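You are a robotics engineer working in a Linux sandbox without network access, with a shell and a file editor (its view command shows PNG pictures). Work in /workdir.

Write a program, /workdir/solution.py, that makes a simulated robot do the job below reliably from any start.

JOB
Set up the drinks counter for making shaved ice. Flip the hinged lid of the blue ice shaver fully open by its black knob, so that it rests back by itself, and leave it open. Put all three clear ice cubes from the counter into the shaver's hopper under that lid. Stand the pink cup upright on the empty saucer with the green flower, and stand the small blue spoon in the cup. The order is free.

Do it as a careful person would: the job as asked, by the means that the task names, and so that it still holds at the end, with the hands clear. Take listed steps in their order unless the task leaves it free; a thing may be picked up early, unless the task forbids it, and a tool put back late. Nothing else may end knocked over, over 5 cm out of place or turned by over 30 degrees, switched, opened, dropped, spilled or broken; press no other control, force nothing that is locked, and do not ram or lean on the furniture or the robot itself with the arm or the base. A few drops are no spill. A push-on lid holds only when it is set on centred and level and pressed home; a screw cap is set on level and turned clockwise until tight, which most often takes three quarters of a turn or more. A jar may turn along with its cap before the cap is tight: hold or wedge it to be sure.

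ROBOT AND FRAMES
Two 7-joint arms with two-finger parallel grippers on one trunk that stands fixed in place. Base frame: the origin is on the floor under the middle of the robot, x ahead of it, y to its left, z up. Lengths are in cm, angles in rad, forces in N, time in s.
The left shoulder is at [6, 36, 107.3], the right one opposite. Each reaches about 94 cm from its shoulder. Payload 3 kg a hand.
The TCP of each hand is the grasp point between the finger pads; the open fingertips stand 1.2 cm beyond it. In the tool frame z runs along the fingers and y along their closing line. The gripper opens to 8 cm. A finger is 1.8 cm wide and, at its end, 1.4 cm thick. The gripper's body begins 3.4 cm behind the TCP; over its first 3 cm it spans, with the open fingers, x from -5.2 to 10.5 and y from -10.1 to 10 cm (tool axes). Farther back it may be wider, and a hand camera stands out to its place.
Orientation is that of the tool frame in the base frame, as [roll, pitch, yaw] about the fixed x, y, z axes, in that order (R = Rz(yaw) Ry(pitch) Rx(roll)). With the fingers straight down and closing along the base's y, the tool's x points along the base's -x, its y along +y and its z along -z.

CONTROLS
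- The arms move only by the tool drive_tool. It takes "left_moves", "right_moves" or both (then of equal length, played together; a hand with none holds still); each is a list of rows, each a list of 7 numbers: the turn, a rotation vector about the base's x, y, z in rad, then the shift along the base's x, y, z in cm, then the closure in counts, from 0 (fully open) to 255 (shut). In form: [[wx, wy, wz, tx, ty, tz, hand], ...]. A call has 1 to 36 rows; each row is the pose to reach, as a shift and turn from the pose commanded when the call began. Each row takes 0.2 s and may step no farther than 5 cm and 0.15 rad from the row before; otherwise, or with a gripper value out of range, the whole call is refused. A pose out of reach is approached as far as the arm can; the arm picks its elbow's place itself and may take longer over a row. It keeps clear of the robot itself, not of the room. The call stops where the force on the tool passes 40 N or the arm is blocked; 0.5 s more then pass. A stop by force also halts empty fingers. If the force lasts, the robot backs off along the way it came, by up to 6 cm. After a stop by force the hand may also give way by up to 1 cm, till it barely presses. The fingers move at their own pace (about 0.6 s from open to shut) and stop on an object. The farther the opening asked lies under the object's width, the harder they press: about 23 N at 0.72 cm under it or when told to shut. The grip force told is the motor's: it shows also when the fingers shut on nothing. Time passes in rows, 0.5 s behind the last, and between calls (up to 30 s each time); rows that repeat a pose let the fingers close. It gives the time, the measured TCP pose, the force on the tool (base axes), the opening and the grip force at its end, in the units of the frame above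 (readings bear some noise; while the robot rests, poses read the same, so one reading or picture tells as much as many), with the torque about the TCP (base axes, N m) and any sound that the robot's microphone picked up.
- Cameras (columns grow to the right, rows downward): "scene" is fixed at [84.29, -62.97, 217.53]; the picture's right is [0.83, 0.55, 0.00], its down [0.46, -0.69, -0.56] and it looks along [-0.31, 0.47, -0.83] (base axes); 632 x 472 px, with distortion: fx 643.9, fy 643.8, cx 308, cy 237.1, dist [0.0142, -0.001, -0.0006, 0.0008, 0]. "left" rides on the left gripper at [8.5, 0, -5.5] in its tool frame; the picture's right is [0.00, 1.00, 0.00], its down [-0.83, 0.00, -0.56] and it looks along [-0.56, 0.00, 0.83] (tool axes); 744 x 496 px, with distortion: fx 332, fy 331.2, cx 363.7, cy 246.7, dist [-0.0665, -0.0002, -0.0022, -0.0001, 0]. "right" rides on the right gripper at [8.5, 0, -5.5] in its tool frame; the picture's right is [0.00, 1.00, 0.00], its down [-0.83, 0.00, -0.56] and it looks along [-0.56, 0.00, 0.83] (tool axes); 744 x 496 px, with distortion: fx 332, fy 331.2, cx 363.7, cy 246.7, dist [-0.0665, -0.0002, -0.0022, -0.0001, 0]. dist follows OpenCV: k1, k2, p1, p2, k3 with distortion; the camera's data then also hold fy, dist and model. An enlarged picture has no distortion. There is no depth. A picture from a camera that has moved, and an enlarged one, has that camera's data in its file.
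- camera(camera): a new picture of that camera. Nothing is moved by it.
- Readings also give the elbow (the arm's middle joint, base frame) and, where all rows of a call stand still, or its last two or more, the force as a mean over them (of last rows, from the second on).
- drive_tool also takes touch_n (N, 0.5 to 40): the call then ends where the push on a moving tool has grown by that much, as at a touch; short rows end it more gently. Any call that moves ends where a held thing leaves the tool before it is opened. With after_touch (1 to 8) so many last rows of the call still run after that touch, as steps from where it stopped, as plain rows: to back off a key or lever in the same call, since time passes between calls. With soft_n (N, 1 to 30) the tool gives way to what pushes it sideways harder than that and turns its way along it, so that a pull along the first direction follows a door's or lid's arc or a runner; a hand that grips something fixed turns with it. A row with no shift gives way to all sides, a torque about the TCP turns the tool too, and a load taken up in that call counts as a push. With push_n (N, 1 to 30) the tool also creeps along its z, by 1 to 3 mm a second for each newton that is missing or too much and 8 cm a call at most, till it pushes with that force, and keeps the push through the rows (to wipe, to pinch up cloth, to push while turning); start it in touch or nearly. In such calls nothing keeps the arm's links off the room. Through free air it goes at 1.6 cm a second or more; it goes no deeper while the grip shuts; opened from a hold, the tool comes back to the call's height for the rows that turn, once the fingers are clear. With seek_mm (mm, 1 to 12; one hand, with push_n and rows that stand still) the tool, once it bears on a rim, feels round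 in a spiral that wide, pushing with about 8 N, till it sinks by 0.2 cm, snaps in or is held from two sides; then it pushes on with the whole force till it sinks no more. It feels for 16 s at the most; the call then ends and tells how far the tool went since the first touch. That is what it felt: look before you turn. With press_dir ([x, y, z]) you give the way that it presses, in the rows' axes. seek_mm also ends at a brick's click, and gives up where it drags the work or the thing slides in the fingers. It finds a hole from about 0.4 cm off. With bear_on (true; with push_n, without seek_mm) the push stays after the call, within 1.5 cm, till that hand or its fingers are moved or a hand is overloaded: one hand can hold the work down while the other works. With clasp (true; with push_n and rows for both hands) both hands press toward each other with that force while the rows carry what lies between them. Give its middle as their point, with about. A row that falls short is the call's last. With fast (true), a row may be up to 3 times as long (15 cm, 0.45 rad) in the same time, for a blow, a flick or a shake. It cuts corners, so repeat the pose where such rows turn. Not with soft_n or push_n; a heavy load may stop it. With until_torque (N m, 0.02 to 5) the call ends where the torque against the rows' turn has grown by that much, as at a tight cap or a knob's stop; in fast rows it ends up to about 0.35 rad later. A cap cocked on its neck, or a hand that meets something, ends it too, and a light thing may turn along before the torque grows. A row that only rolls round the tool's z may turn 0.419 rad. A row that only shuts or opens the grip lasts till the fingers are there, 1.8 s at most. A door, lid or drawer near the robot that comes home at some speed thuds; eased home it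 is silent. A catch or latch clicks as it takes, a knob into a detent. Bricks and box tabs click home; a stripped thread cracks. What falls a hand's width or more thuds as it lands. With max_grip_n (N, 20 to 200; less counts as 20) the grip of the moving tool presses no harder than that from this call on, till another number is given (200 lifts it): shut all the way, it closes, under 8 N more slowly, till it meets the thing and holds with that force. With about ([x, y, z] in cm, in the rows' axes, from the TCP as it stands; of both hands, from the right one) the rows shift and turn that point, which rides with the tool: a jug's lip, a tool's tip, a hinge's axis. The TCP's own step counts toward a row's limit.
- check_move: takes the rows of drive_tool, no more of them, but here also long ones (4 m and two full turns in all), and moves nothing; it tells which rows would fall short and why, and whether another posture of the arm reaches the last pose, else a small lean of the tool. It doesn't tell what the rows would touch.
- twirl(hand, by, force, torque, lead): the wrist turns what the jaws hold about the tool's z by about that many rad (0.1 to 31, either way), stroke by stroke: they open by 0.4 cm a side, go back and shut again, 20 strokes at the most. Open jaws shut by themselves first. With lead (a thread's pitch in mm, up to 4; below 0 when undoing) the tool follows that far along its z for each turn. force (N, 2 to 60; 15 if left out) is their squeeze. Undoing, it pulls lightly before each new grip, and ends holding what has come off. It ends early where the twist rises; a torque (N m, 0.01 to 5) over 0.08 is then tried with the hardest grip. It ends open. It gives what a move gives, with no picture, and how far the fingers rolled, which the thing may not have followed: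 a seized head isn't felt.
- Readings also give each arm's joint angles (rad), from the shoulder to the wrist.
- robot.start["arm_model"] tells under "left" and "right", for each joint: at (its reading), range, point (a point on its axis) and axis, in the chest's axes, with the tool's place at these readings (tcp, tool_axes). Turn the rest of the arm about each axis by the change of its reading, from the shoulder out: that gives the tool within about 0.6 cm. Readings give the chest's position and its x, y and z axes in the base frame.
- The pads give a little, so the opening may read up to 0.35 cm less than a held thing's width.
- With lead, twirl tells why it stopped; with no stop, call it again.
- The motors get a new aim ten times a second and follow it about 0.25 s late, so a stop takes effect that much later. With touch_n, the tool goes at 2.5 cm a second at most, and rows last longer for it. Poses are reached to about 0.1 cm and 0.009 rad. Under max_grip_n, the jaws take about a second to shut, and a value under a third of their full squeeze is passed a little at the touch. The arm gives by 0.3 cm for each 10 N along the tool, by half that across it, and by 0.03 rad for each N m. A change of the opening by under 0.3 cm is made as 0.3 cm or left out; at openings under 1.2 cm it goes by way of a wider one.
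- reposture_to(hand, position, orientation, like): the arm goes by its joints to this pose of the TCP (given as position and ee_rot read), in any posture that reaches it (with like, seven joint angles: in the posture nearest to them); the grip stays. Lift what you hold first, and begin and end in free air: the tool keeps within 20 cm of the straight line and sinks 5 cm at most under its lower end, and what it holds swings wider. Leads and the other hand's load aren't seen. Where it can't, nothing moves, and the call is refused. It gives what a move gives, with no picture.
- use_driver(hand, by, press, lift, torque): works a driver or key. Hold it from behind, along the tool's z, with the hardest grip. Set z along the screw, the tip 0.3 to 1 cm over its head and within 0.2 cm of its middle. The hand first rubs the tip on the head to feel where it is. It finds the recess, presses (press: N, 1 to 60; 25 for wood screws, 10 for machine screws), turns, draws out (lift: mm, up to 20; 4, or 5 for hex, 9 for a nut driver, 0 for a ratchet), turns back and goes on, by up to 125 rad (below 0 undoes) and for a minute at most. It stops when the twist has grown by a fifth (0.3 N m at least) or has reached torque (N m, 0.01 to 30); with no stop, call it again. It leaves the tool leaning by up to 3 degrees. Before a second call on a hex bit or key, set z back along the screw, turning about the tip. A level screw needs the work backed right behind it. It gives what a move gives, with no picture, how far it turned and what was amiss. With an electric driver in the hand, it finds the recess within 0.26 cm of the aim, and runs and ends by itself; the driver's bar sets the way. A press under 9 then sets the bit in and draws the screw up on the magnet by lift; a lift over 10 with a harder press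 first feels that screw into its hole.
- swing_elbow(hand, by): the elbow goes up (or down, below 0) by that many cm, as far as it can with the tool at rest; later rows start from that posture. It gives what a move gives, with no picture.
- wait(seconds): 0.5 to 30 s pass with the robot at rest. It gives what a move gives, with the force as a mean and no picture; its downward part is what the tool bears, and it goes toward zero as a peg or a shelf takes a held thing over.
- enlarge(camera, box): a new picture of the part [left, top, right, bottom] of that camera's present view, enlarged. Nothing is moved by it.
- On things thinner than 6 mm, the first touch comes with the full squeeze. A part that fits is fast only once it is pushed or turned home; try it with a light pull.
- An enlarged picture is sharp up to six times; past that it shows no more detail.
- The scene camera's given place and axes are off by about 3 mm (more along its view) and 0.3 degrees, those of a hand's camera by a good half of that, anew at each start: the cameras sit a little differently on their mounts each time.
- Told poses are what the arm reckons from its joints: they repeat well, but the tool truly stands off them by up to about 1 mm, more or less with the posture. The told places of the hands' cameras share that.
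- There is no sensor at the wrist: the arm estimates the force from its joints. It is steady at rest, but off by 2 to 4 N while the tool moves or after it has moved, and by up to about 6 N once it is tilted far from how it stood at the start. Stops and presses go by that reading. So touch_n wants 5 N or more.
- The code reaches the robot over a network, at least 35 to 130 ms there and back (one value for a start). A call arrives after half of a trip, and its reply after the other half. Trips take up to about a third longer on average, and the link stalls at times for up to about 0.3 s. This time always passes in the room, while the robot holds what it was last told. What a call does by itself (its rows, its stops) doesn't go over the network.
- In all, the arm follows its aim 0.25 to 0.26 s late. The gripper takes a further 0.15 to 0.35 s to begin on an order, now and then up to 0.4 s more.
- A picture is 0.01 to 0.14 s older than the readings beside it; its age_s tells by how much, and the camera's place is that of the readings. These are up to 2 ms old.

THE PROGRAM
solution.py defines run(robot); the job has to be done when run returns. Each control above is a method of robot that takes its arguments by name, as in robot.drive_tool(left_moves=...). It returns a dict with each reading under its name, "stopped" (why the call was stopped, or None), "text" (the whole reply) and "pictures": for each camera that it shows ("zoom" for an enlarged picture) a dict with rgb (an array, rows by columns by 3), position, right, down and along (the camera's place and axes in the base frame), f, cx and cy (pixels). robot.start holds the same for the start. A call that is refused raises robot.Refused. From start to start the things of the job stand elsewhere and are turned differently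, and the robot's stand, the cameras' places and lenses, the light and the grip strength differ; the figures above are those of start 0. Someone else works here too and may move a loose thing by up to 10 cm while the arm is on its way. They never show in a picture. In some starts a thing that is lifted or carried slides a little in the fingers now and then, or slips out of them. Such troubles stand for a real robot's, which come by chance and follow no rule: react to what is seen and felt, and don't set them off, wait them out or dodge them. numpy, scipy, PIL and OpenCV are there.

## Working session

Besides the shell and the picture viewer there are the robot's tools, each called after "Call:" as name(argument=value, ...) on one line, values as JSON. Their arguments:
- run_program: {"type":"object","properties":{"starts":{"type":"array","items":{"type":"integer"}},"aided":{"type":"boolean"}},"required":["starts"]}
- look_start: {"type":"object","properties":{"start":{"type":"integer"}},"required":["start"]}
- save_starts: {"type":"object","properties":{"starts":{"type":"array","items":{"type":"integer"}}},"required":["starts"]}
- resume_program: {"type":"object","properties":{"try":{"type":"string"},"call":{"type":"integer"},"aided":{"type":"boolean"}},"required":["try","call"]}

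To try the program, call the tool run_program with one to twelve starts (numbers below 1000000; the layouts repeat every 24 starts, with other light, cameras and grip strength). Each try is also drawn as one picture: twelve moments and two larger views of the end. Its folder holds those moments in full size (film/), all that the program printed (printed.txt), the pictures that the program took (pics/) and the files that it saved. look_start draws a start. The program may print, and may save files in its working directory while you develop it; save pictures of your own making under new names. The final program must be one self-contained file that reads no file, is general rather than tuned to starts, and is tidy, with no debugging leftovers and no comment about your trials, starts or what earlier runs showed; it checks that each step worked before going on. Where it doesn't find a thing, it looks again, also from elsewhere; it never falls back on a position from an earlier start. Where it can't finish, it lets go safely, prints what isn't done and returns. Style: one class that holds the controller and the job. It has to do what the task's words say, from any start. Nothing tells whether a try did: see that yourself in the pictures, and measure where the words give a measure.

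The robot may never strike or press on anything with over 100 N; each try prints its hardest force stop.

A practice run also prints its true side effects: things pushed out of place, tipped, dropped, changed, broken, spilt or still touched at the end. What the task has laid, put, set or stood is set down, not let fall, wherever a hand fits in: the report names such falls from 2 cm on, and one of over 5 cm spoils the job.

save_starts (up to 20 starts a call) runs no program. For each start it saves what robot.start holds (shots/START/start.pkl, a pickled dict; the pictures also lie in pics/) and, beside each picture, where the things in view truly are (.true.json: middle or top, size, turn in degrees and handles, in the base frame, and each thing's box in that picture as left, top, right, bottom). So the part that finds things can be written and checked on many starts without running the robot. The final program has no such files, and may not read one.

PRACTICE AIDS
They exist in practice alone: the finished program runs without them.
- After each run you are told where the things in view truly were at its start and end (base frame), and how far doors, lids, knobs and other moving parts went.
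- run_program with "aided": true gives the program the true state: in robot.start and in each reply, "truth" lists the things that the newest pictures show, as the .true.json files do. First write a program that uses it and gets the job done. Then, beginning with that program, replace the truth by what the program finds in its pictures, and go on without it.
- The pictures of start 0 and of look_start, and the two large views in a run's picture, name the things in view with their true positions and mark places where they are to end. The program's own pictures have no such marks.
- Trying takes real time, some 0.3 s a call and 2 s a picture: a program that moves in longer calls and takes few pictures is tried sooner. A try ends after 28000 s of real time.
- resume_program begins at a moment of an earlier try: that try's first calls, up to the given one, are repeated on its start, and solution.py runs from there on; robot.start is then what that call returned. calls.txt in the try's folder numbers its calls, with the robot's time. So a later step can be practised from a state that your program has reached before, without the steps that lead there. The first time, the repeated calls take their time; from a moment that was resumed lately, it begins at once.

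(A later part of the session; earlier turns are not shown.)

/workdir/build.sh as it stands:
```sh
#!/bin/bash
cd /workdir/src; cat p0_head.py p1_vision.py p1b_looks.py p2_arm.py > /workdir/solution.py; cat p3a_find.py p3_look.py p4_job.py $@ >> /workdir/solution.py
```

Call:
run_program(starts=[84,85,86,87,88,89,90,91,92,93,94,95], aided=true)

```text
start 84: the program ran to its end; ended at 264 s after 160 calls; force stops 0; side effects: none; picture: runs/017_start84/film.png
truly, at the start (base frame, cm): ice shaver lid middle [69.8, -8.0, 116.5], turned to -0.0 degrees (shut 0.0, open 110.0); ice cube middle [48.0, 9.3, 91.3], turned -67.0 degrees; ice cube middle [74.8, 15.7, 91.3], turned 180.0 degrees; ice cube middle [61.1, 13.2, 91.3], turned -48.0 degrees; sundae cup middle [49.0, -25.1, 93.3], turned -138.0 degrees; talavera saucer middle [51.8, 29.7, 91.0], turned 173.0 degrees; enamel spoon middle [46.4, -9.5, 90.2], turned -119.0 degrees; sundae cup top [49.0, -25.1, 90.4], turned -138.0 degrees
truly, at the end (base frame, cm): ice shaver lid middle [77.8, -8.0, 121.9], turned to 110.0 degrees (shut 0.0, open 110.0); ice cube middle [72.7, -9.9, 111.7], turned -138.0 degrees; ice shaver hopper top [70.0, -8.0, 110.4], turned -90.0 degrees; ice cube middle [72.5, -8.8, 114.3], turned 79.0 degrees; ice cube middle [67.8, -8.1, 111.7], turned -29.0 degrees; sundae cup middle [51.9, 30.2, 94.3], turned -133.0 degrees; talavera saucer middle [51.8, 29.7, 91.0], turned 173.0 degrees; enamel spoon middle [49.6, 31.4, 96.0], turned -44.0 degrees; sundae cup top [51.9, 30.2, 91.4], turned -133.0 degrees
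truly, parts that move: ice shaver lid turns from 0 (shut) to 110 (open) degrees: -0 at the start, -0 to 110 on the way, 110 at the end; ice shaver crank turns from 0 (shut) to 360 (open) degrees: 0 at the start, 0 to 0 on the way, 0 at the end; rotary grater crank turns from 0 (shut) to 360 (open) degrees: 0 at the start, 0 to 0 on the way, 0 at the end; street window right first slat turns from 0 (shut) to 88 (open) degrees: 0 at the start, 0 to 0 on the way, 0 at the end; fourth drinks drawer slides from 0 (shut) to 340 (open) mm: 0 at the start, 0 to 0 on the way, 0 at the end; third drinks drawer slides from 0 (shut) to 340 (open) mm: 0 at the start, 0 to 0 on the way, 0 at the end

start 85: the program ran to its end; ended at 292 s after 173 calls; force stops 0; side effects: none; picture: runs/017_start85/film.png
truly, at the start (base frame, cm): ice shaver lid middle [54.8, -3.0, 116.5], turned to -0.0 degrees (shut 0.0, open 110.0); ice cube middle [51.8, 18.5, 91.3], turned -13.0 degrees; ice cube middle [31.9, 13.9, 91.3], turned 125.0 degrees; ice cube middle [53.2, 9.4, 91.3], turned -102.0 degrees; sundae cup middle [37.0, -15.0, 93.3], turned 90.0 degrees; talavera saucer middle [35.4, 32.1, 91.0], turned 97.0 degrees; enamel spoon middle [30.4, -1.4, 90.2], turned 60.0 degrees; sundae cup top [37.0, -15.0, 90.4], turned 90.0 degrees; ice shaver crank middle [55.0, -13.5, 114.4], turned to 0.0 degrees (shut 0.0, open 360.0)
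truly, at the end (base frame, cm): ice shaver lid middle [62.8, -3.0, 121.9], turned to 110.0 degrees (shut 0.0, open 110.0); ice cube middle [53.5, -3.9, 111.7], turned -80.0 degrees; ice shaver hopper top [55.0, -3.0, 110.4], turned -90.0 degrees; ice cube middle [58.0, -3.3, 111.7], turned -163.0 degrees; ice cube middle [52.4, -3.3, 114.3], turned 2.0 degrees; sundae cup middle [35.5, 31.9, 94.3], turned 102.0 degrees; talavera saucer middle [35.4, 32.1, 91.0], turned 97.0 degrees; enamel spoon middle [33.7, 30.3, 96.0], turned 45.0 degrees; sundae cup top [35.5, 31.9, 91.4], turned 102.0 degrees; ice shaver crank middle [55.0, -13.5, 114.4], turned to 0.0 degrees (shut 0.0, open 360.0)
truly, parts that move: ice shaver lid turns from 0 (shut) to 110 (open) degrees: -0 at the start, -0 to 110 on the way, 110 at the end; ice shaver crank turns from 0 (shut) to 360 (open) degrees: 0 at the start, 0 to 0 on the way, 0 at the end; rotary grater crank turns from 0 (shut) to 360 (open) degrees: 0 at the start, 0 to 0 on the way, 0 at the end; third drinks drawer slides from 0 (shut) to 340 (open) mm: 0 at the start, 0 to 0 on the way, 0 at the end; fourth drinks drawer slides from 0 (shut) to 340 (open) mm: 0 at the start, 0 to 0 on the way, 0 at the end

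start 86: the program ran to its end; ended at 338 s after 193 calls; force stops 0; side effects: none; picture: runs/017_start86/film.png
truly, at the start (base frame, cm): ice shaver lid middle [54.8, -3.0, 116.5], turned to -0.0 degrees (shut 0.0, open 110.0); ice cube middle [54.8, 20.5, 91.3], turned -96.0 degrees; ice shaver hopper top [55.0, -3.0, 110.4], turned -90.0 degrees; ice cube middle [35.4, 19.8, 91.3], turned -49.0 degrees; ice cube middle [64.6, 9.7, 91.3], turned -141.0 degrees; sundae cup middle [51.6, -18.9, 93.3], turned 172.0 degrees; talavera saucer middle [43.4, 35.0, 91.0], turned 113.0 degrees; enamel spoon middle [39.1, 11.3, 90.2], turned -173.0 degrees; sundae cup top [51.6, -18.9, 90.4], turned 172.0 degrees; ice shaver crank middle [55.0, -13.5, 114.4], turned to 0.0 degrees (shut 0.0, open 360.0); rotary grater crank middle [65.8, 35.0, 110.9], turned to 0.0 degrees (shut 0.0, open 360.0)
truly, at the end (base frame, cm): ice shaver lid middle [62.8, -3.0, 121.9], turned to 109.6 degrees (shut 0.0, open 110.0); ice cube middle [54.0, -4.2, 111.7], turned 174.0 degrees; ice shaver hopper top [55.0, -3.0, 110.4], turned -90.0 degrees; ice cube middle [57.4, -2.4, 111.7], turned 43.0 degrees; ice cube middle [53.3, -0.8, 111.8], turned -72.0 degrees; sundae cup middle [43.2, 35.0, 94.3], turned 173.0 degrees; talavera saucer middle [43.4, 35.0, 91.0], turned 113.0 degrees; enamel spoon middle [40.8, 35.1, 95.9], turned 0.0 degrees; sundae cup top [43.2, 35.0, 91.4], turned 173.0 degrees; ice shaver crank middle [55.1, -13.5, 114.4], turned to 0.0 degrees (shut 0.0, open 360.0)
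truly, parts that move: ice shaver lid turns from 0 (shut) to 110 (open) degrees: -0 at the start, -0 to 109.6 on the way, 109.6 at the end; ice shaver crank turns from 0 (shut) to 360 (open) degrees: 0 at the start, 0 to 0 on the way, 0 at the end; rotary grater crank turns from 0 (shut) to 360 (open) degrees: 0 at the start, 0 to 0 on the way, 0 at the end; street window right first slat turns from 0 (shut) to 88 (open) degrees: 0 at the start, 0 to 0 on the way, 0 at the end; street window left first slat turns from 0 (shut) to 88 (open) degrees: 0 at the start, 0 to 0 on the way, 0 at the end; street window right second slat turns from 0 (shut) to 88 (open) degrees: 0 at the start, 0 to 0 on the way, 0 at the end; fourth drinks drawer slides from 0 (shut) to 340 (open) mm: 0 at the start, 0 to 0 on the way, 0 at the end; street window left second slat turns from 0 (shut) to 88 (open) degrees: 0 at the start, 0 to 0 on the way, 0 at the end
Setback: no clear motion was found.

start 87: the program ran to its end; ended at 272 s after 154 calls; force stops 0; side effects: ice cube was let fall 2 cm into its place; picture: runs/017_start87/film.png
truly, at the start (base frame, cm): ice shaver lid middle [63.3, -18.0, 116.5], turned to -0.0 degrees (shut 0.0, open 110.0); ice cube middle [26.4, 2.1, 91.3], turned 126.0 degrees; ice shaver hopper top [63.5, -18.0, 110.4], turned -90.0 degrees; ice cube middle [26.0, 11.3, 91.3], turned 88.0 degrees; ice cube middle [53.8, 4.4, 91.3], turned -140.0 degrees; sundae cup middle [36.9, -9.2, 93.3], turned 172.0 degrees; talavera saucer middle [41.5, 18.1, 91.0], turned 169.0 degrees; enamel spoon middle [39.1, -33.1, 90.2], turned 68.0 degrees; sundae cup top [36.9, -9.2, 90.4], turned 172.0 degrees; ice shaver crank middle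 [63.5, -28.5, 114.4], turned to -0.0 degrees (shut 0.0, open 360.0); rotary grater crank middle [74.4, 20.0, 110.9], turned to 0.0 degrees (shut 0.0, open 360.0); street window left first slat middle [87.3, 16.9, 144.6], turned to 0.0 degrees (shut 0.0, open 88.0); rotary grater middle [66.0, 20.0, 102.7], turned -90.0 degrees
truly, at the end (base frame, cm): ice shaver lid middle [71.3, -18.0, 121.9], turned to 110.0 degrees (shut 0.0, open 110.0); ice cube middle [61.7, -19.1, 111.7], turned 152.0 degrees; ice shaver hopper top [63.5, -18.0, 110.4], turned -90.0 degrees; ice cube middle [63.7, -15.9, 111.8], turned 21.0 degrees; ice cube middle [66.2, -19.1, 111.7], turned -165.0 degrees; sundae cup middle [41.4, 18.3, 94.3], turned 169.0 degrees; talavera saucer middle [41.5, 18.1, 91.0], turned 169.0 degrees; enamel spoon middle [43.5, 19.4, 95.9], turned -149.0 degrees; sundae cup top [41.4, 18.3, 91.4], turned 169.0 degrees; ice shaver crank middle [63.5, -28.5, 114.4], turned to 0.0 degrees (shut 0.0, open 360.0)
truly, parts that move: ice shaver lid turns from 0 (shut) to 110 (open) degrees: -0 at the start, -0 to 110 on the way, 110 at the end; ice shaver crank turns from 0 (shut) to 360 (open) degrees: -0 at the start, -0 to -0 on the way, 0 at the end; rotary grater crank turns from 0 (shut) to 360 (open) degrees: 0 at the start, 0 to 0 on the way, 0 at the end; street window left first slat turns from 0 (shut) to 88 (open) degrees: 0 at the start, 0 to 0 on the way, 0 at the end; street window left second slat turns from 0 (shut) to 88 (open) degrees: 0 at the start, 0 to 0 on the way, 0 at the end; street window right first slat turns from 0 (shut) to 88 (open) degrees: 0 at the start, 0 to 0 on the way, 0 at the end; street window right second slat turns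 from 0 (shut) to 88 (open) degrees: 0 at the start, 0 to 0 on the way, 0 at the end; fourth drinks drawer slides from 0 (shut) to 340 (open) mm: 0 at the start, 0 to 0 on the way, 0 at the end

start 88: the program ran to its end; ended at 296 s after 169 calls; force stops 0; side effects: none; picture: runs/017_start88/film.png
truly, at the start (base frame, cm): ice shaver lid middle [68.0, -3.0, 116.5], turned to -0.0 degrees (shut 0.0, open 110.0); ice cube middle [51.4, 17.1, 91.3], turned 11.0 degrees; ice cube middle [71.0, 17.8, 91.3], turned 42.0 degrees; ice cube middle [55.0, -3.8, 91.3], turned -95.0 degrees; sundae cup middle [47.4, -13.7, 93.3], turned -92.0 degrees; talavera saucer middle [40.1, 33.1, 91.0], turned 69.0 degrees; enamel spoon middle [33.0, -4.9, 90.2], turned 0.0 degrees; sundae cup top [47.4, -13.7, 90.4], turned -92.0 degrees
truly, at the end (base frame, cm): ice shaver lid middle [76.0, -3.0, 121.9], turned to 110.0 degrees (shut 0.0, open 110.0); ice cube middle [66.0, -3.8, 111.7], turned 94.0 degrees; ice shaver hopper top [68.1, -3.1, 110.4], turned -90.0 degrees; ice cube middle [69.5, -3.2, 111.7], turned -139.0 degrees; ice cube middle [68.7, -3.2, 114.3], turned -119.0 degrees; sundae cup middle [40.4, 33.1, 94.3], turned -97.0 degrees; talavera saucer middle [40.1, 33.1, 91.0], turned 69.0 degrees; enamel spoon middle [38.0, 32.9, 96.0], turned 15.0 degrees; sundae cup top [40.4, 33.1, 91.4], turned -97.0 degrees
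truly, parts that move: ice shaver lid turns from 0 (shut) to 110 (open) degrees: -0 at the start, -0 to 110 on the way, 110 at the end; ice shaver crank turns from 0 (shut) to 360 (open) degrees: -0 at the start, -0 to -0 on the way, 0 at the end; street window right first slat turns from 0 (shut) to 88 (open) degrees: 0 at the start, 0 to 0 on the way, 0 at the end; rotary grater crank turns from 0 (shut) to 360 (open) degrees: 0 at the start, 0 to 0 on the way, 0 at the end; fourth drinks drawer slides from 0 (shut) to 340 (open) mm: 0 at the start, 0 to 0 on the way, 0 at the end; third drinks drawer slides from 0 (shut) to 340 (open) mm: 0 at the start, 0 to 0 on the way, 0 at the end
Setback: the right hand was held up (it fell short).

start 89: the program ran to its end; ended at 308 s after 176 calls; force stops 0; side effects: none; picture: runs/017_start89/film.png
truly, at the start (base frame, cm): ice shaver lid middle [64.8, -8.0, 116.5], turned to -0.0 degrees (shut 0.0, open 110.0); ice cube middle [44.7, 10.1, 91.3], turned -85.0 degrees; ice cube middle [46.3, 15.6, 91.3], turned -172.0 degrees; ice cube middle [82.3, 9.6, 91.3], turned 131.0 degrees; sundae cup middle [45.9, -22.2, 93.3], turned 46.0 degrees; talavera saucer middle [53.5, 30.0, 91.0], turned 112.0 degrees; enamel spoon middle [45.7, 2.6, 90.2], turned 151.0 degrees; sundae cup top [45.9, -22.2, 90.4], turned 46.0 degrees; ice shaver crank middle [65.0, -18.5, 114.4], turned to 0.0 degrees (shut 0.0, open 360.0)
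truly, at the end (base frame, cm): ice shaver lid middle [72.9, -8.0, 121.9], turned to 108.8 degrees (shut 0.0, open 110.0); ice cube middle [68.1, -9.2, 111.8], turned -152.0 degrees; ice shaver hopper top [65.2, -8.1, 110.4], turned -89.0 degrees; ice cube middle [62.1, -9.1, 111.8], turned 100.0 degrees; ice cube middle [65.7, -7.6, 111.7], turned 158.0 degrees; sundae cup middle [53.5, 30.0, 94.3], turned 75.0 degrees; talavera saucer middle [53.5, 30.0, 91.0], turned 112.0 degrees; enamel spoon middle [51.3, 30.9, 96.0], turned -16.0 degrees; sundae cup top [53.5, 30.0, 91.4], turned 75.0 degrees
truly, parts that move: ice shaver lid turns from 0 (shut) to 110 (open) degrees: -0 at the start, -0 to 108.8 on the way, 108.8 at the end; ice shaver crank turns from 0 (shut) to 360 (open) degrees: 0 at the start, 0 to 0 on the way, 0 at the end; rotary grater crank turns from 0 (shut) to 360 (open) degrees: 0 at the start, 0 to 0 on the way, 0 at the end; street window right first slat turns from 0 (shut) to 88 (open) degrees: 0 at the start, 0 to 0 on the way, 0 at the end; street window right second slat turns from 0 (shut) to 88 (open) degrees: 0 at the start, 0 to 0 on the way, 0 at the end; street window left first slat turns from 0 (shut) to 88 (open) degrees: 0 at the start, 0 to 0 on the way, 0 at the end; fourth drinks drawer slides from 0 (shut) to 340 (open) mm: 0 at the start, 0 to 0 on the way, 0 at the end; street window left second slat turns from 0 (shut) to 88 (open) degrees: 0 at the start, 0 to 0 on the way, 0 at the end

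start 90: the program ran to its end; ended at 269 s after 155 calls; force stops 0; side effects: none; picture: runs/017_start90/film.png
truly, at the start (base frame, cm): ice shaver lid middle [69.2, -8.0, 116.5], turned to -0.0 degrees (shut 0.0, open 110.0); ice cube middle [31.2, -2.9, 91.3], turned -8.0 degrees; ice shaver hopper top [69.4, -8.0, 110.4], turned -90.0 degrees; ice cube middle [58.3, 10.6, 91.3], turned 143.0 degrees; ice cube middle [71.9, 11.9, 91.3], turned -166.0 degrees; sundae cup middle [51.8, -24.7, 93.3], turned 81.0 degrees; talavera saucer middle [43.3, 18.9, 91.0], turned 146.0 degrees; enamel spoon middle [43.7, -19.7, 90.2], turned -91.0 degrees; sundae cup top [51.8, -24.7, 90.4], turned 81.0 degrees
truly, at the end (base frame, cm): ice shaver lid middle [77.2, -8.0, 121.9], turned to 110.0 degrees (shut 0.0, open 110.0); ice cube middle [66.8, -8.2, 111.8], turned -87.0 degrees; ice shaver hopper top [69.3, -8.1, 110.4], turned -90.0 degrees; ice cube middle [70.9, -8.8, 114.3], turned 70.0 degrees; ice cube middle [70.1, -8.1, 111.7], turned 158.0 degrees; sundae cup middle [43.0, 19.1, 94.3], turned 76.0 degrees; talavera saucer middle [43.3, 18.9, 91.0], turned 146.0 degrees; enamel spoon middle [40.9, 20.2, 95.9], turned -29.0 degrees; sundae cup top [43.0, 19.1, 91.4], turned 76.0 degrees
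truly, parts that move: ice shaver lid turns from 0 (shut) to 110 (open) degrees: -0 at the start, -0 to 110 on the way, 110 at the end; ice shaver crank turns from 0 (shut) to 360 (open) degrees: -0 at the start, -0 to -0 on the way, 0 at the end; street window right first slat turns from 0 (shut) to 88 (open) degrees: 0 at the start, 0 to 0 on the way, 0 at the end; rotary grater crank turns from 0 (shut) to 360 (open) degrees: 0 at the start, 0 to 0 on the way, 0 at the end; street window left first slat turns from 0 (shut) to 88 (open) degrees: 0 at the start, 0 to 0 on the way, 0 at the end; street window left lever turns from -44 (shut) to 44 (open) degrees: -44 at the start, -44 to -44 on the way, -44 at the end; street window right second slat turns from 0 (shut) to 88 (open) degrees: 0 at the start, 0 to 0 on the way, 0 at the end; street window left second slat turns from 0 (shut) to 88 (open) degrees: 0 at the start, 0 to 0 on the way, 0 at the end

start 91: the program ran to its end; ended at 265 s after 154 calls; force stops 0; side effects: none; picture: runs/017_start91/film.png
truly, at the start (base frame, cm): ice shaver lid middle [64.8, -13.0, 116.5], turned to -0.0 degrees (shut 0.0, open 110.0); ice cube middle [47.4, -7.8, 91.3], turned 4.0 degrees; ice shaver hopper top [65.0, -13.0, 110.4], turned -90.0 degrees; ice cube middle [56.6, 1.6, 91.3], turned -90.0 degrees; ice cube middle [42.0, 8.1, 91.3], turned 19.0 degrees; sundae cup middle [42.2, -25.9, 93.3], turned 51.0 degrees; talavera saucer middle [43.8, 25.5, 91.0], turned 85.0 degrees; enamel spoon middle [39.7, -5.6, 90.2], turned 70.0 degrees; sundae cup top [42.2, -25.9, 90.4], turned 51.0 degrees; ice shaver crank middle [65.0, -23.5, 114.4], turned to 0.0 degrees (shut 0.0, open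 360.0)
truly, at the end (base frame, cm): ice shaver lid middle [72.8, -13.0, 121.9], turned to 109.8 degrees (shut 0.0, open 110.0); ice cube middle [63.1, -12.8, 111.7], turned -15.0 degrees; ice shaver hopper top [65.0, -13.0, 110.4], turned -90.0 degrees; ice cube middle [67.2, -14.2, 114.3], turned -18.0 degrees; ice cube middle [66.5, -13.7, 111.7], turned 73.0 degrees; sundae cup middle [43.7, 25.4, 94.3], turned 47.0 degrees; talavera saucer middle [43.8, 25.5, 91.0], turned 85.0 degrees; enamel spoon middle [42.3, 23.4, 95.9], turned 58.0 degrees; sundae cup top [43.7, 25.4, 91.4], turned 47.0 degrees
truly, parts that move: ice shaver lid turns from 0 (shut) to 110 (open) degrees: -0 at the start, -0 to 109.8 on the way, 109.8 at the end; ice shaver crank turns from 0 (shut) to 360 (open) degrees: 0 at the start, 0 to 0 on the way, 0 at the end; rotary grater crank turns from 0 (shut) to 360 (open) degrees: 0 at the start, 0 to 0 on the way, 0 at the end; street window right first slat turns from 0 (shut) to 88 (open) degrees: 0 at the start, 0 to 0 on the way, 0 at the end; street window left lever turns from -44 (shut) to 44 (open) degrees: -44 at the start, -44 to -44 on the way, -44 at the end; street window right second slat turns from 0 (shut) to 88 (open) degrees: 0 at the start, 0 to 0 on the way, 0 at the end; fourth drinks drawer slides from 0 (shut) to 340 (open) mm: 0 at the start, 0 to 0 on the way, 0 at the end; street window left first slat turns from 0 (shut) to 88 (open) degrees: 0 at the start, 0 to 0 on the way, 0 at the end

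start 92: the program ran to its end; ended at 339 s after 191 calls; force stops 0; side effects: none; picture: runs/017_start92/film.png
truly, at the start (base frame, cm): ice shaver lid middle [54.8, -13.0, 116.5], turned to -0.0 degrees (shut 0.0, open 110.0); ice cube middle [48.9, -0.9, 91.3], turned -78.0 degrees; ice cube middle [29.0, -6.7, 91.3], turned 168.0 degrees; ice cube middle [38.9, -7.9, 91.3], turned -47.0 degrees; sundae cup middle [40.3, -30.1, 93.3], turned 127.0 degrees; talavera saucer middle [43.5, 25.0, 91.0], turned 113.0 degrees; enamel spoon middle [35.3, -14.9, 90.2], turned 17.0 degrees; sundae cup top [40.3, -30.1, 90.4], turned 127.0 degrees; ice shaver crank middle [55.0, -23.5, 114.4], turned to 0.0 degrees (shut 0.0, open 360.0); rotary grater crank middle [65.9, 25.0, 110.9], turned to 0.0 degrees (shut 0.0, open 360.0); rotary grater middle [57.5, 25.0, 102.7], turned -90.0 degrees
truly, at the end (base frame, cm): ice shaver lid middle [62.8, -13.0, 121.9], turned to 110.0 degrees (shut 0.0, open 110.0); ice cube middle [57.4, -13.4, 114.3], turned -16.0 degrees; ice shaver hopper top [55.0, -13.0, 110.4], turned -90.0 degrees; ice cube middle [53.9, -13.1, 111.8], turned -99.0 degrees; ice cube middle [57.9, -13.0, 111.7], turned -8.0 degrees; sundae cup middle [43.7, 25.0, 94.3], turned 155.0 degrees; talavera saucer middle [43.5, 25.0, 91.0], turned 113.0 degrees; enamel spoon middle [41.3, 25.0, 95.9], turned 4.0 degrees; sundae cup top [43.7, 25.0, 91.4], turned 155.0 degrees; ice shaver crank middle [55.0, -23.5, 114.4], turned to 0.0 degrees (shut 0.0, open 360.0)
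truly, parts that move: ice shaver lid turns from 0 (shut) to 110 (open) degrees: -0 at the start, -0 to 110 on the way, 110 at the end; ice shaver crank turns from 0 (shut) to 360 (open) degrees: 0 at the start, 0 to 0 on the way, 0 at the end; rotary grater crank turns from 0 (shut) to 360 (open) degrees: 0 at the start, 0 to 0 on the way, 0 at the end; street window left first slat turns from 0 (shut) to 88 (open) degrees: 0 at the start, 0 to 0 on the way, 0 at the end; street window right first slat turns from 0 (shut) to 88 (open) degrees: 0 at the start, 0 to 0 on the way, 0 at the end; street window left lever turns from -44 (shut) to 44 (open) degrees: -44 at the start, -44 to -44 on the way, -44 at the end; street window right second slat turns from 0 (shut) to 88 (open) degrees: 0 at the start, 0 to 0 on the way, 0 at the end; fourth drinks drawer slides from 0 (shut) to 340 (open) mm: 0 at the start, 0 to 0 on the way, 0 at the end
Setback: no clear motion was found.

start 93: the program ran to its end; ended at 325 s after 192 calls; force stops 0; side effects: none; picture: runs/017_start93/film.png
truly, at the start (base frame, cm): ice shaver lid middle [78.6, -13.0, 116.5], turned to -0.0 degrees (shut 0.0, open 110.0); ice cube middle [53.5, 3.2, 91.3], turned 131.0 degrees; ice cube middle [70.5, -0.3, 91.3], turned 57.0 degrees; ice cube middle [70.5, 11.9, 91.3], turned -113.0 degrees; sundae cup middle [54.7, -27.5, 93.3], turned -2.0 degrees; talavera saucer middle [55.6, 19.7, 91.0], turned 71.0 degrees; enamel spoon middle [57.3, -11.8, 90.2], turned -89.0 degrees; sundae cup top [54.7, -27.5, 90.4], turned -2.0 degrees
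truly, at the end (base frame, cm): ice shaver lid middle [86.6, -13.0, 121.9], turned to 110.0 degrees (shut 0.0, open 110.0); ice cube middle [80.1, -14.2, 114.5], turned 69.0 degrees; ice shaver hopper top [78.8, -13.0, 110.4], turned -90.0 degrees; ice cube middle [75.5, -13.6, 111.8], turned -24.0 degrees; ice cube middle [80.0, -14.2, 111.8], turned 130.0 degrees; sundae cup middle [55.6, 19.6, 94.3], turned -4.0 degrees; talavera saucer middle [55.6, 19.7, 91.0], turned 71.0 degrees; enamel spoon middle [55.1, 22.0, 95.9], turned -75.0 degrees; sundae cup top [55.6, 19.6, 91.4], turned -4.0 degrees
truly, parts that move: ice shaver lid turns from 0 (shut) to 110 (open) degrees: -0 at the start, -0 to 110 on the way, 110 at the end; ice shaver crank turns from 0 (shut) to 360 (open) degrees: -0 at the start, -0 to -0 on the way, 0 at the end; rotary grater crank turns from 0 (shut) to 360 (open) degrees: 0 at the start, 0 to 0 on the way, 0 at the end; street window right first slat turns from 0 (shut) to 88 (open) degrees: 0 at the start, 0 to 0 on the way, 0 at the end; street window left lever turns from -44 (shut) to 44 (open) degrees: -44 at the start, -44 to -44 on the way, -44 at the end; street window left first slat turns from 0 (shut) to 88 (open) degrees: 0 at the start, 0 to 0 on the way, 0 at the end; fourth drinks drawer slides from 0 (shut) to 340 (open) mm: 0 at the start, 0 to 0 on the way, 0 at the end; third drinks drawer slides from 0 (shut) to 340 (open) mm: 0 at the start, 0 to 0 on the way, 0 at the end
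Setback: the right hand was held up (it fell short).
Setback: the fingers did not close on the spoon.

start 94: the program ran to its end; ended at 276 s after 162 calls; force stops 0; side effects: none; picture: runs/017_start94/film.png
truly, at the start (base frame, cm): ice shaver lid middle [77.8, -13.0, 116.5], turned to -0.0 degrees (shut 0.0, open 110.0); ice cube middle [52.6, 3.3, 91.3], turned -116.0 degrees; ice cube middle [81.0, 13.9, 91.3], turned 116.0 degrees; ice cube middle [52.2, 11.4, 91.3], turned 117.0 degrees; sundae cup middle [45.6, -15.7, 93.3], turned -101.0 degrees; talavera saucer middle [66.4, 25.0, 91.0], turned 113.0 degrees; enamel spoon middle [63.5, -15.9, 90.2], turned -75.0 degrees; sundae cup top [45.6, -15.7, 90.4], turned -101.0 degrees
truly, at the end (base frame, cm): ice shaver lid middle [85.8, -13.0, 121.9], turned to 110.0 degrees (shut 0.0, open 110.0); ice cube middle [78.8, -13.5, 111.7], turned 142.0 degrees; ice shaver hopper top [78.0, -13.0, 110.4], turned -90.0 degrees; ice cube middle [77.5, -13.1, 114.4], turned -51.0 degrees; ice cube middle [75.4, -12.6, 111.7], turned 83.0 degrees; sundae cup middle [56.7, 25.9, 94.3], turned -73.0 degrees; talavera saucer middle [56.9, 27.0, 91.0], turned 110.0 degrees; enamel spoon middle [56.4, 28.3, 96.0], turned -94.0 degrees; sundae cup top [56.7, 25.9, 91.4], turned -73.0 degrees
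truly, parts that move: ice shaver lid turns from 0 (shut) to 110 (open) degrees: -0 at the start, -0 to 110 on the way, 110 at the end; ice shaver crank turns from 0 (shut) to 360 (open) degrees: -0 at the start, -0 to -0 on the way, 0 at the end; rotary grater crank turns from 0 (shut) to 360 (open) degrees: 0 at the start, 0 to 0 on the way, 0 at the end; street window right first slat turns from 0 (shut) to 88 (open) degrees: 0 at the start, 0 to 0 on the way, 0 at the end; street window left first slat turns from 0 (shut) to 88 (open) degrees: 0 at the start, 0 to 0 on the way, 0 at the end; fourth drinks drawer slides from 0 (shut) to 340 (open) mm: 0 at the start, 0 to 0 on the way, 0 at the end; third drinks drawer slides from 0 (shut) to 340 (open) mm: 0 at the start, 0 to 0 on the way, 0 at the end; street window left second slat turns from 0 (shut) to 88 (open) degrees: 0 at the start, 0 to 0 on the way, 0 at the end

start 95: the program ran to its end; ended at 273 s after 163 calls; force stops 0; side effects: none; picture: runs/017_start95/film.png
truly, at the start (base frame, cm): ice shaver lid middle [68.7, -3.0, 116.5], turned to -0.0 degrees (shut 0.0, open 110.0); ice cube middle [30.8, 7.3, 91.3], turned 48.0 degrees; ice shaver hopper top [68.9, -3.0, 110.4], turned -90.0 degrees; ice cube middle [37.3, 5.5, 91.3], turned -23.0 degrees; ice cube middle [43.5, 5.8, 91.3], turned -61.0 degrees; sundae cup middle [48.3, -19.6, 93.3], turned -157.0 degrees; talavera saucer middle [47.2, 31.1, 91.0], turned 168.0 degrees; enamel spoon middle [48.6, -4.3, 90.2], turned -156.0 degrees; sundae cup top [48.3, -19.6, 90.4], turned -157.0 degrees; ice shaver crank middle [68.9, -13.5, 114.4], turned to -0.0 degrees (shut 0.0, open 360.0); ice shaver middle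 [68.9, -3.0, 103.0], turned -90.0 degrees
truly, at the end (base frame, cm): ice shaver lid middle [76.7, -3.0, 121.9], turned to 110.0 degrees (shut 0.0, open 110.0); ice cube middle [68.7, 0.3, 111.7], turned -10.0 degrees; ice shaver hopper top [68.9, -3.1, 110.4], turned -90.0 degrees; ice cube middle [70.1, -4.1, 111.7], turned 9.0 degrees; ice cube middle [65.9, -2.7, 111.8], turned -84.0 degrees; sundae cup middle [47.2, 31.1, 94.3], turned -160.0 degrees; talavera saucer middle [47.2, 31.1, 91.0], turned 168.0 degrees; enamel spoon middle [48.5, 33.2, 95.9], turned -121.0 degrees; sundae cup top [47.2, 31.1, 91.4], turned -160.0 degrees
truly, parts that move: ice shaver lid turns from 0 (shut) to 110 (open) degrees: -0 at the start, -0 to 110 on the way, 110 at the end; ice shaver crank turns from 0 (shut) to 360 (open) degrees: -0 at the start, -0 to -0 on the way, 0 at the end; street window right first slat turns from 0 (shut) to 88 (open) degrees: 0 at the start, 0 to 0 on the way, 0 at the end; rotary grater crank turns from 0 (shut) to 360 (open) degrees: 0 at the start, 0 to 0 on the way, 0 at the end; street window left first slat turns from 0 (shut) to 88 (open) degrees: 0 at the start, 0 to 0 on the way, 0 at the end; street window right second slat turns from 0 (shut) to 88 (open) degrees: 0 at the start, 0 to 0 on the way, 0 at the end; fourth drinks drawer slides from 0 (shut) to 340 (open) mm: 0 at the start, 0 to 0 on the way, 0 at the end
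```

```bash
cd /workdir && ./build.sh && python3 lint.py; wc -l solution.py; ls; for s in 86 92 88 93; do echo "=== $s"; grep -B6 -A3 ^Setback runs/017_start$s/log.txt | cut -c1-220; done
```

```text
unused ['__init__']
no doc ['__init__', 'run', 'passable', 'edge']
[(28454, 546)]
1711 solution.py
build.sh
c1.out
c1.py
c2.out
c2.py
c3.py
cal.py
d1.py
d2.py
data.py
ed.py
exlib.py
fake.py
fakeall.sh
fk
h.out
k1.py
k2.out
k2.py
lint.py
lsstarts.py
m1.py
m2.py
m3.py
mont.py
mv.py
o0
o1
pics
runs
shotlib.py
shots
sl.py
solution.py
src
src_bak12
start0
t1.py
t10.py
t11.py
t12.py
t13.py
t14.py
t15.py
t16.py
t2.py
t20.py
t21.py
t22.py
t23.py
t24.py
t25.py
t26.py
t27.py
t28.py
t29.py
t3.py
t4.py
t5.py
t6.py
t7.py
t8.py
t9.py
tidy1.py
util.py
v
v1.py
vt.py
=== 86
   width cube 2.77 147.2
  release left 1.75
  follow_shaver t=153 cpu=0.3 | shaver e[0.1,0.0,0.0] m[0.42]
   settle 157.7 left touch [54.6,-2.3,114.7] [54.5,-2.4,115.4] [1.7,1.7,1.9] 2.77 []
   let go cube [54.7,-2.3,114.9] 4.57 157.7
STEP load_ice 162.1
Setback: no clear motion was found.
STEP survey 162.1
  survey t=183 cpu=10.6 | shaver e[0.2,0.1,0.0] m[0.45,0.45] | grater e[0.0,0.1,0.0] m[0.3,0.3] | cup e[-0.1,0.0,0.0] m[0.78,0.78] | saucer e[0.1,0.1,0.0] m[0.75,0.75] | spoon e[0.1,0.1,0.0] m[0.77,0.77] | cubes m[0.5,0.
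STEP set_cup 183.0
=== 92
  inspect_cup t=238 cpu=0.6 | cup e[-0.0,0.1,0.0] m[0.76,0.76] | saucer e[0.0,0.1,0.0] m[0.69,0.69] | spoon e[0.1,0.1,0.5] m[0.62]
STEP final_look 238.1
  inspect_shaver t=243 cpu=0.5 | shaver e[0.2,0.1,0.0] m[0.44] lid 108.0/110.0
  survey t=256 cpu=9.2 | shaver e[0.1,0.0,0.0] m[0.44,0.44] | grater e[0.0,0.1,0.0] m[0.3,0.3] | cup e[0.1,0.1,0.0] m[0.72,0.72] | saucer e[0.0,-0.1,0.0] m[0.76,0.76] | cubes [0.9,-10.0,-20.4] m[0.67,0.48,0.47,0.44,0.44,
  inspect_cup t=273 cpu=0.7 | cup e[-0.0,0.2,0.0] m[0.75,0.75] | saucer e[-0.2,0.2,0.0] m[0.66,0.66] | spoon e[0.2,0.1,-0.0] m[0.61]
STEP load_ice 272.6
Setback: no clear motion was found.
STEP survey 272.6
  survey t=290 cpu=8.3 | shaver e[0.1,0.2,0.0] m[0.45,0.45] | grater e[0.0,0.1,0.0] m[0.3,0.3] | cup e[0.0,0.1,0.0] m[0.72,0.72] | saucer e[0.0,-0.1,0.0] m[0.78,0.78] | cubes m[0.59,0.47,0.44,0.42,0.41,0.4] front 26.5 en
STEP final_look 290.4
=== 88
  survey t=20 cpu=9.5 | shaver e[0.1,-0.1,0.0] m[0.46,0.46] | grater e[0.1,-0.0,0.0] m[0.3,0.11] | cup e[-0.0,-0.1,0.0] m[0.84,0.84] | saucer e[0.1,-0.1,0.0] m[0.74,0.25] | spoon e[-0.0,0.0,0.0] m[0.75,0.62] | cubes [0.1
STEP open_lid 20.2
  inspect_shaver t=34 cpu=0.5 | shaver e[0.3,-0.0,0.0] m[0.42] lid 1.5/-0.0
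  swing to 82
  follow_shaver t=38 cpu=0.3 | shaver e[0.2,-0.4,0.0] m[0.4]
   settle 45.6 right None [73.3,-3.5,125.7] [73.0,-3.2,126.2] [-0.7,5.2,7.6] 2.13 []
Setback: the right hand was held up (it fell short).
STEP survey 47.2
  survey t=63 cpu=7.9 | shaver e[0.1,0.0,0.0] m[0.49,0.49] | grater e[0.2,0.0,0.0] m[0.3,0.3] | cup e[-0.0,-0.1,0.0] m[0.83,0.83] | saucer e[0.1,-0.1,0.0] m[0.75,0.75] | spoon e[-0.1,-0.1,0.0] m[0.71,0.71] | cubes [0.1,-
STEP open_lid 63.3
=== 93
  survey t=21 cpu=9.0 | shaver e[0.2,-0.1,0.0] m[0.56,0.56] | grater e[-0.2,-0.4,0.0] m[0.25,0.11] | cup e[-0.0,-0.0,0.0] m[0.79,0.79] | saucer e[0.2,0.1,0.0] m[0.7,0.16] | spoon e[0.1,0.1,0.0] m[0.73,0.56] | cubes [0.3,
STEP open_lid 21.0
  inspect_shaver t=35 cpu=0.4 | shaver e[0.1,-0.1,0.0] m[0.49] lid 1.0/-0.0
  swing to 76
  follow_shaver t=41 cpu=0.3 | shaver e[0.2,-0.4,0.0] m[0.42]
   settle 48.2 right None [82.9,-13.4,125.5] [82.7,-13.0,126.0] [-3.3,7.2,6.1] 2.18 []
Setback: the right hand was held up (it fell short).
STEP survey 49.5
  survey t=64 cpu=7.9 | shaver e[0.1,-0.1,0.0] m[0.55,0.55] | grater e[-0.2,-0.4,0.0] m[0.26,0.13] | cup e[-0.0,-0.1,0.0] m[0.79,0.79] | saucer e[0.2,0.1,0.0] m[0.7,0.7] | spoon e[0.1,-0.0,0.0] m[0.72,0.72] | cubes [0.2,
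STEP open_lid 64.3
--
   settle 207.1 right touch [56.9,15.6,95.4] [57.0,15.6,96.1] [-1.0,-1.8,1.3] 0.48 []
   let go cup [55.7,19.8,91.1] 3.0 207.1
  inspect_cup t=215 cpu=0.6 | cup e[-0.1,0.1,0.0] m[0.83,0.83] | saucer e[-0.2,-0.0,0.0] m[0.71,0.7]
STEP stand_spoon 215.4
  look_again t=221 cpu=0.5 | spoon e[-0.0,-0.0,0.0] m[0.86,0.86]
   settle 230.0 left touch [57.2,-6.8,90.9] [57.2,-6.7,91.4] [-1.4,0.0,-0.3] 2.82 []
Setback: the fingers did not close on the spoon.
STEP survey 235.2
  survey t=251 cpu=8.8 | shaver e[0.1,-0.1,0.0] m[0.55,0.55] | grater e[-0.2,-0.4,0.0] m[0.27,0.12] | cup e[0.2,0.2,0.0] m[0.8,0.8] | saucer e[0.2,0.0,0.0] m[0.75,0.75] | spoon e[0.2,0.1,0.0] m[0.74,0.57] | cubes m[0.45,
STEP stand_spoon 250.9
```

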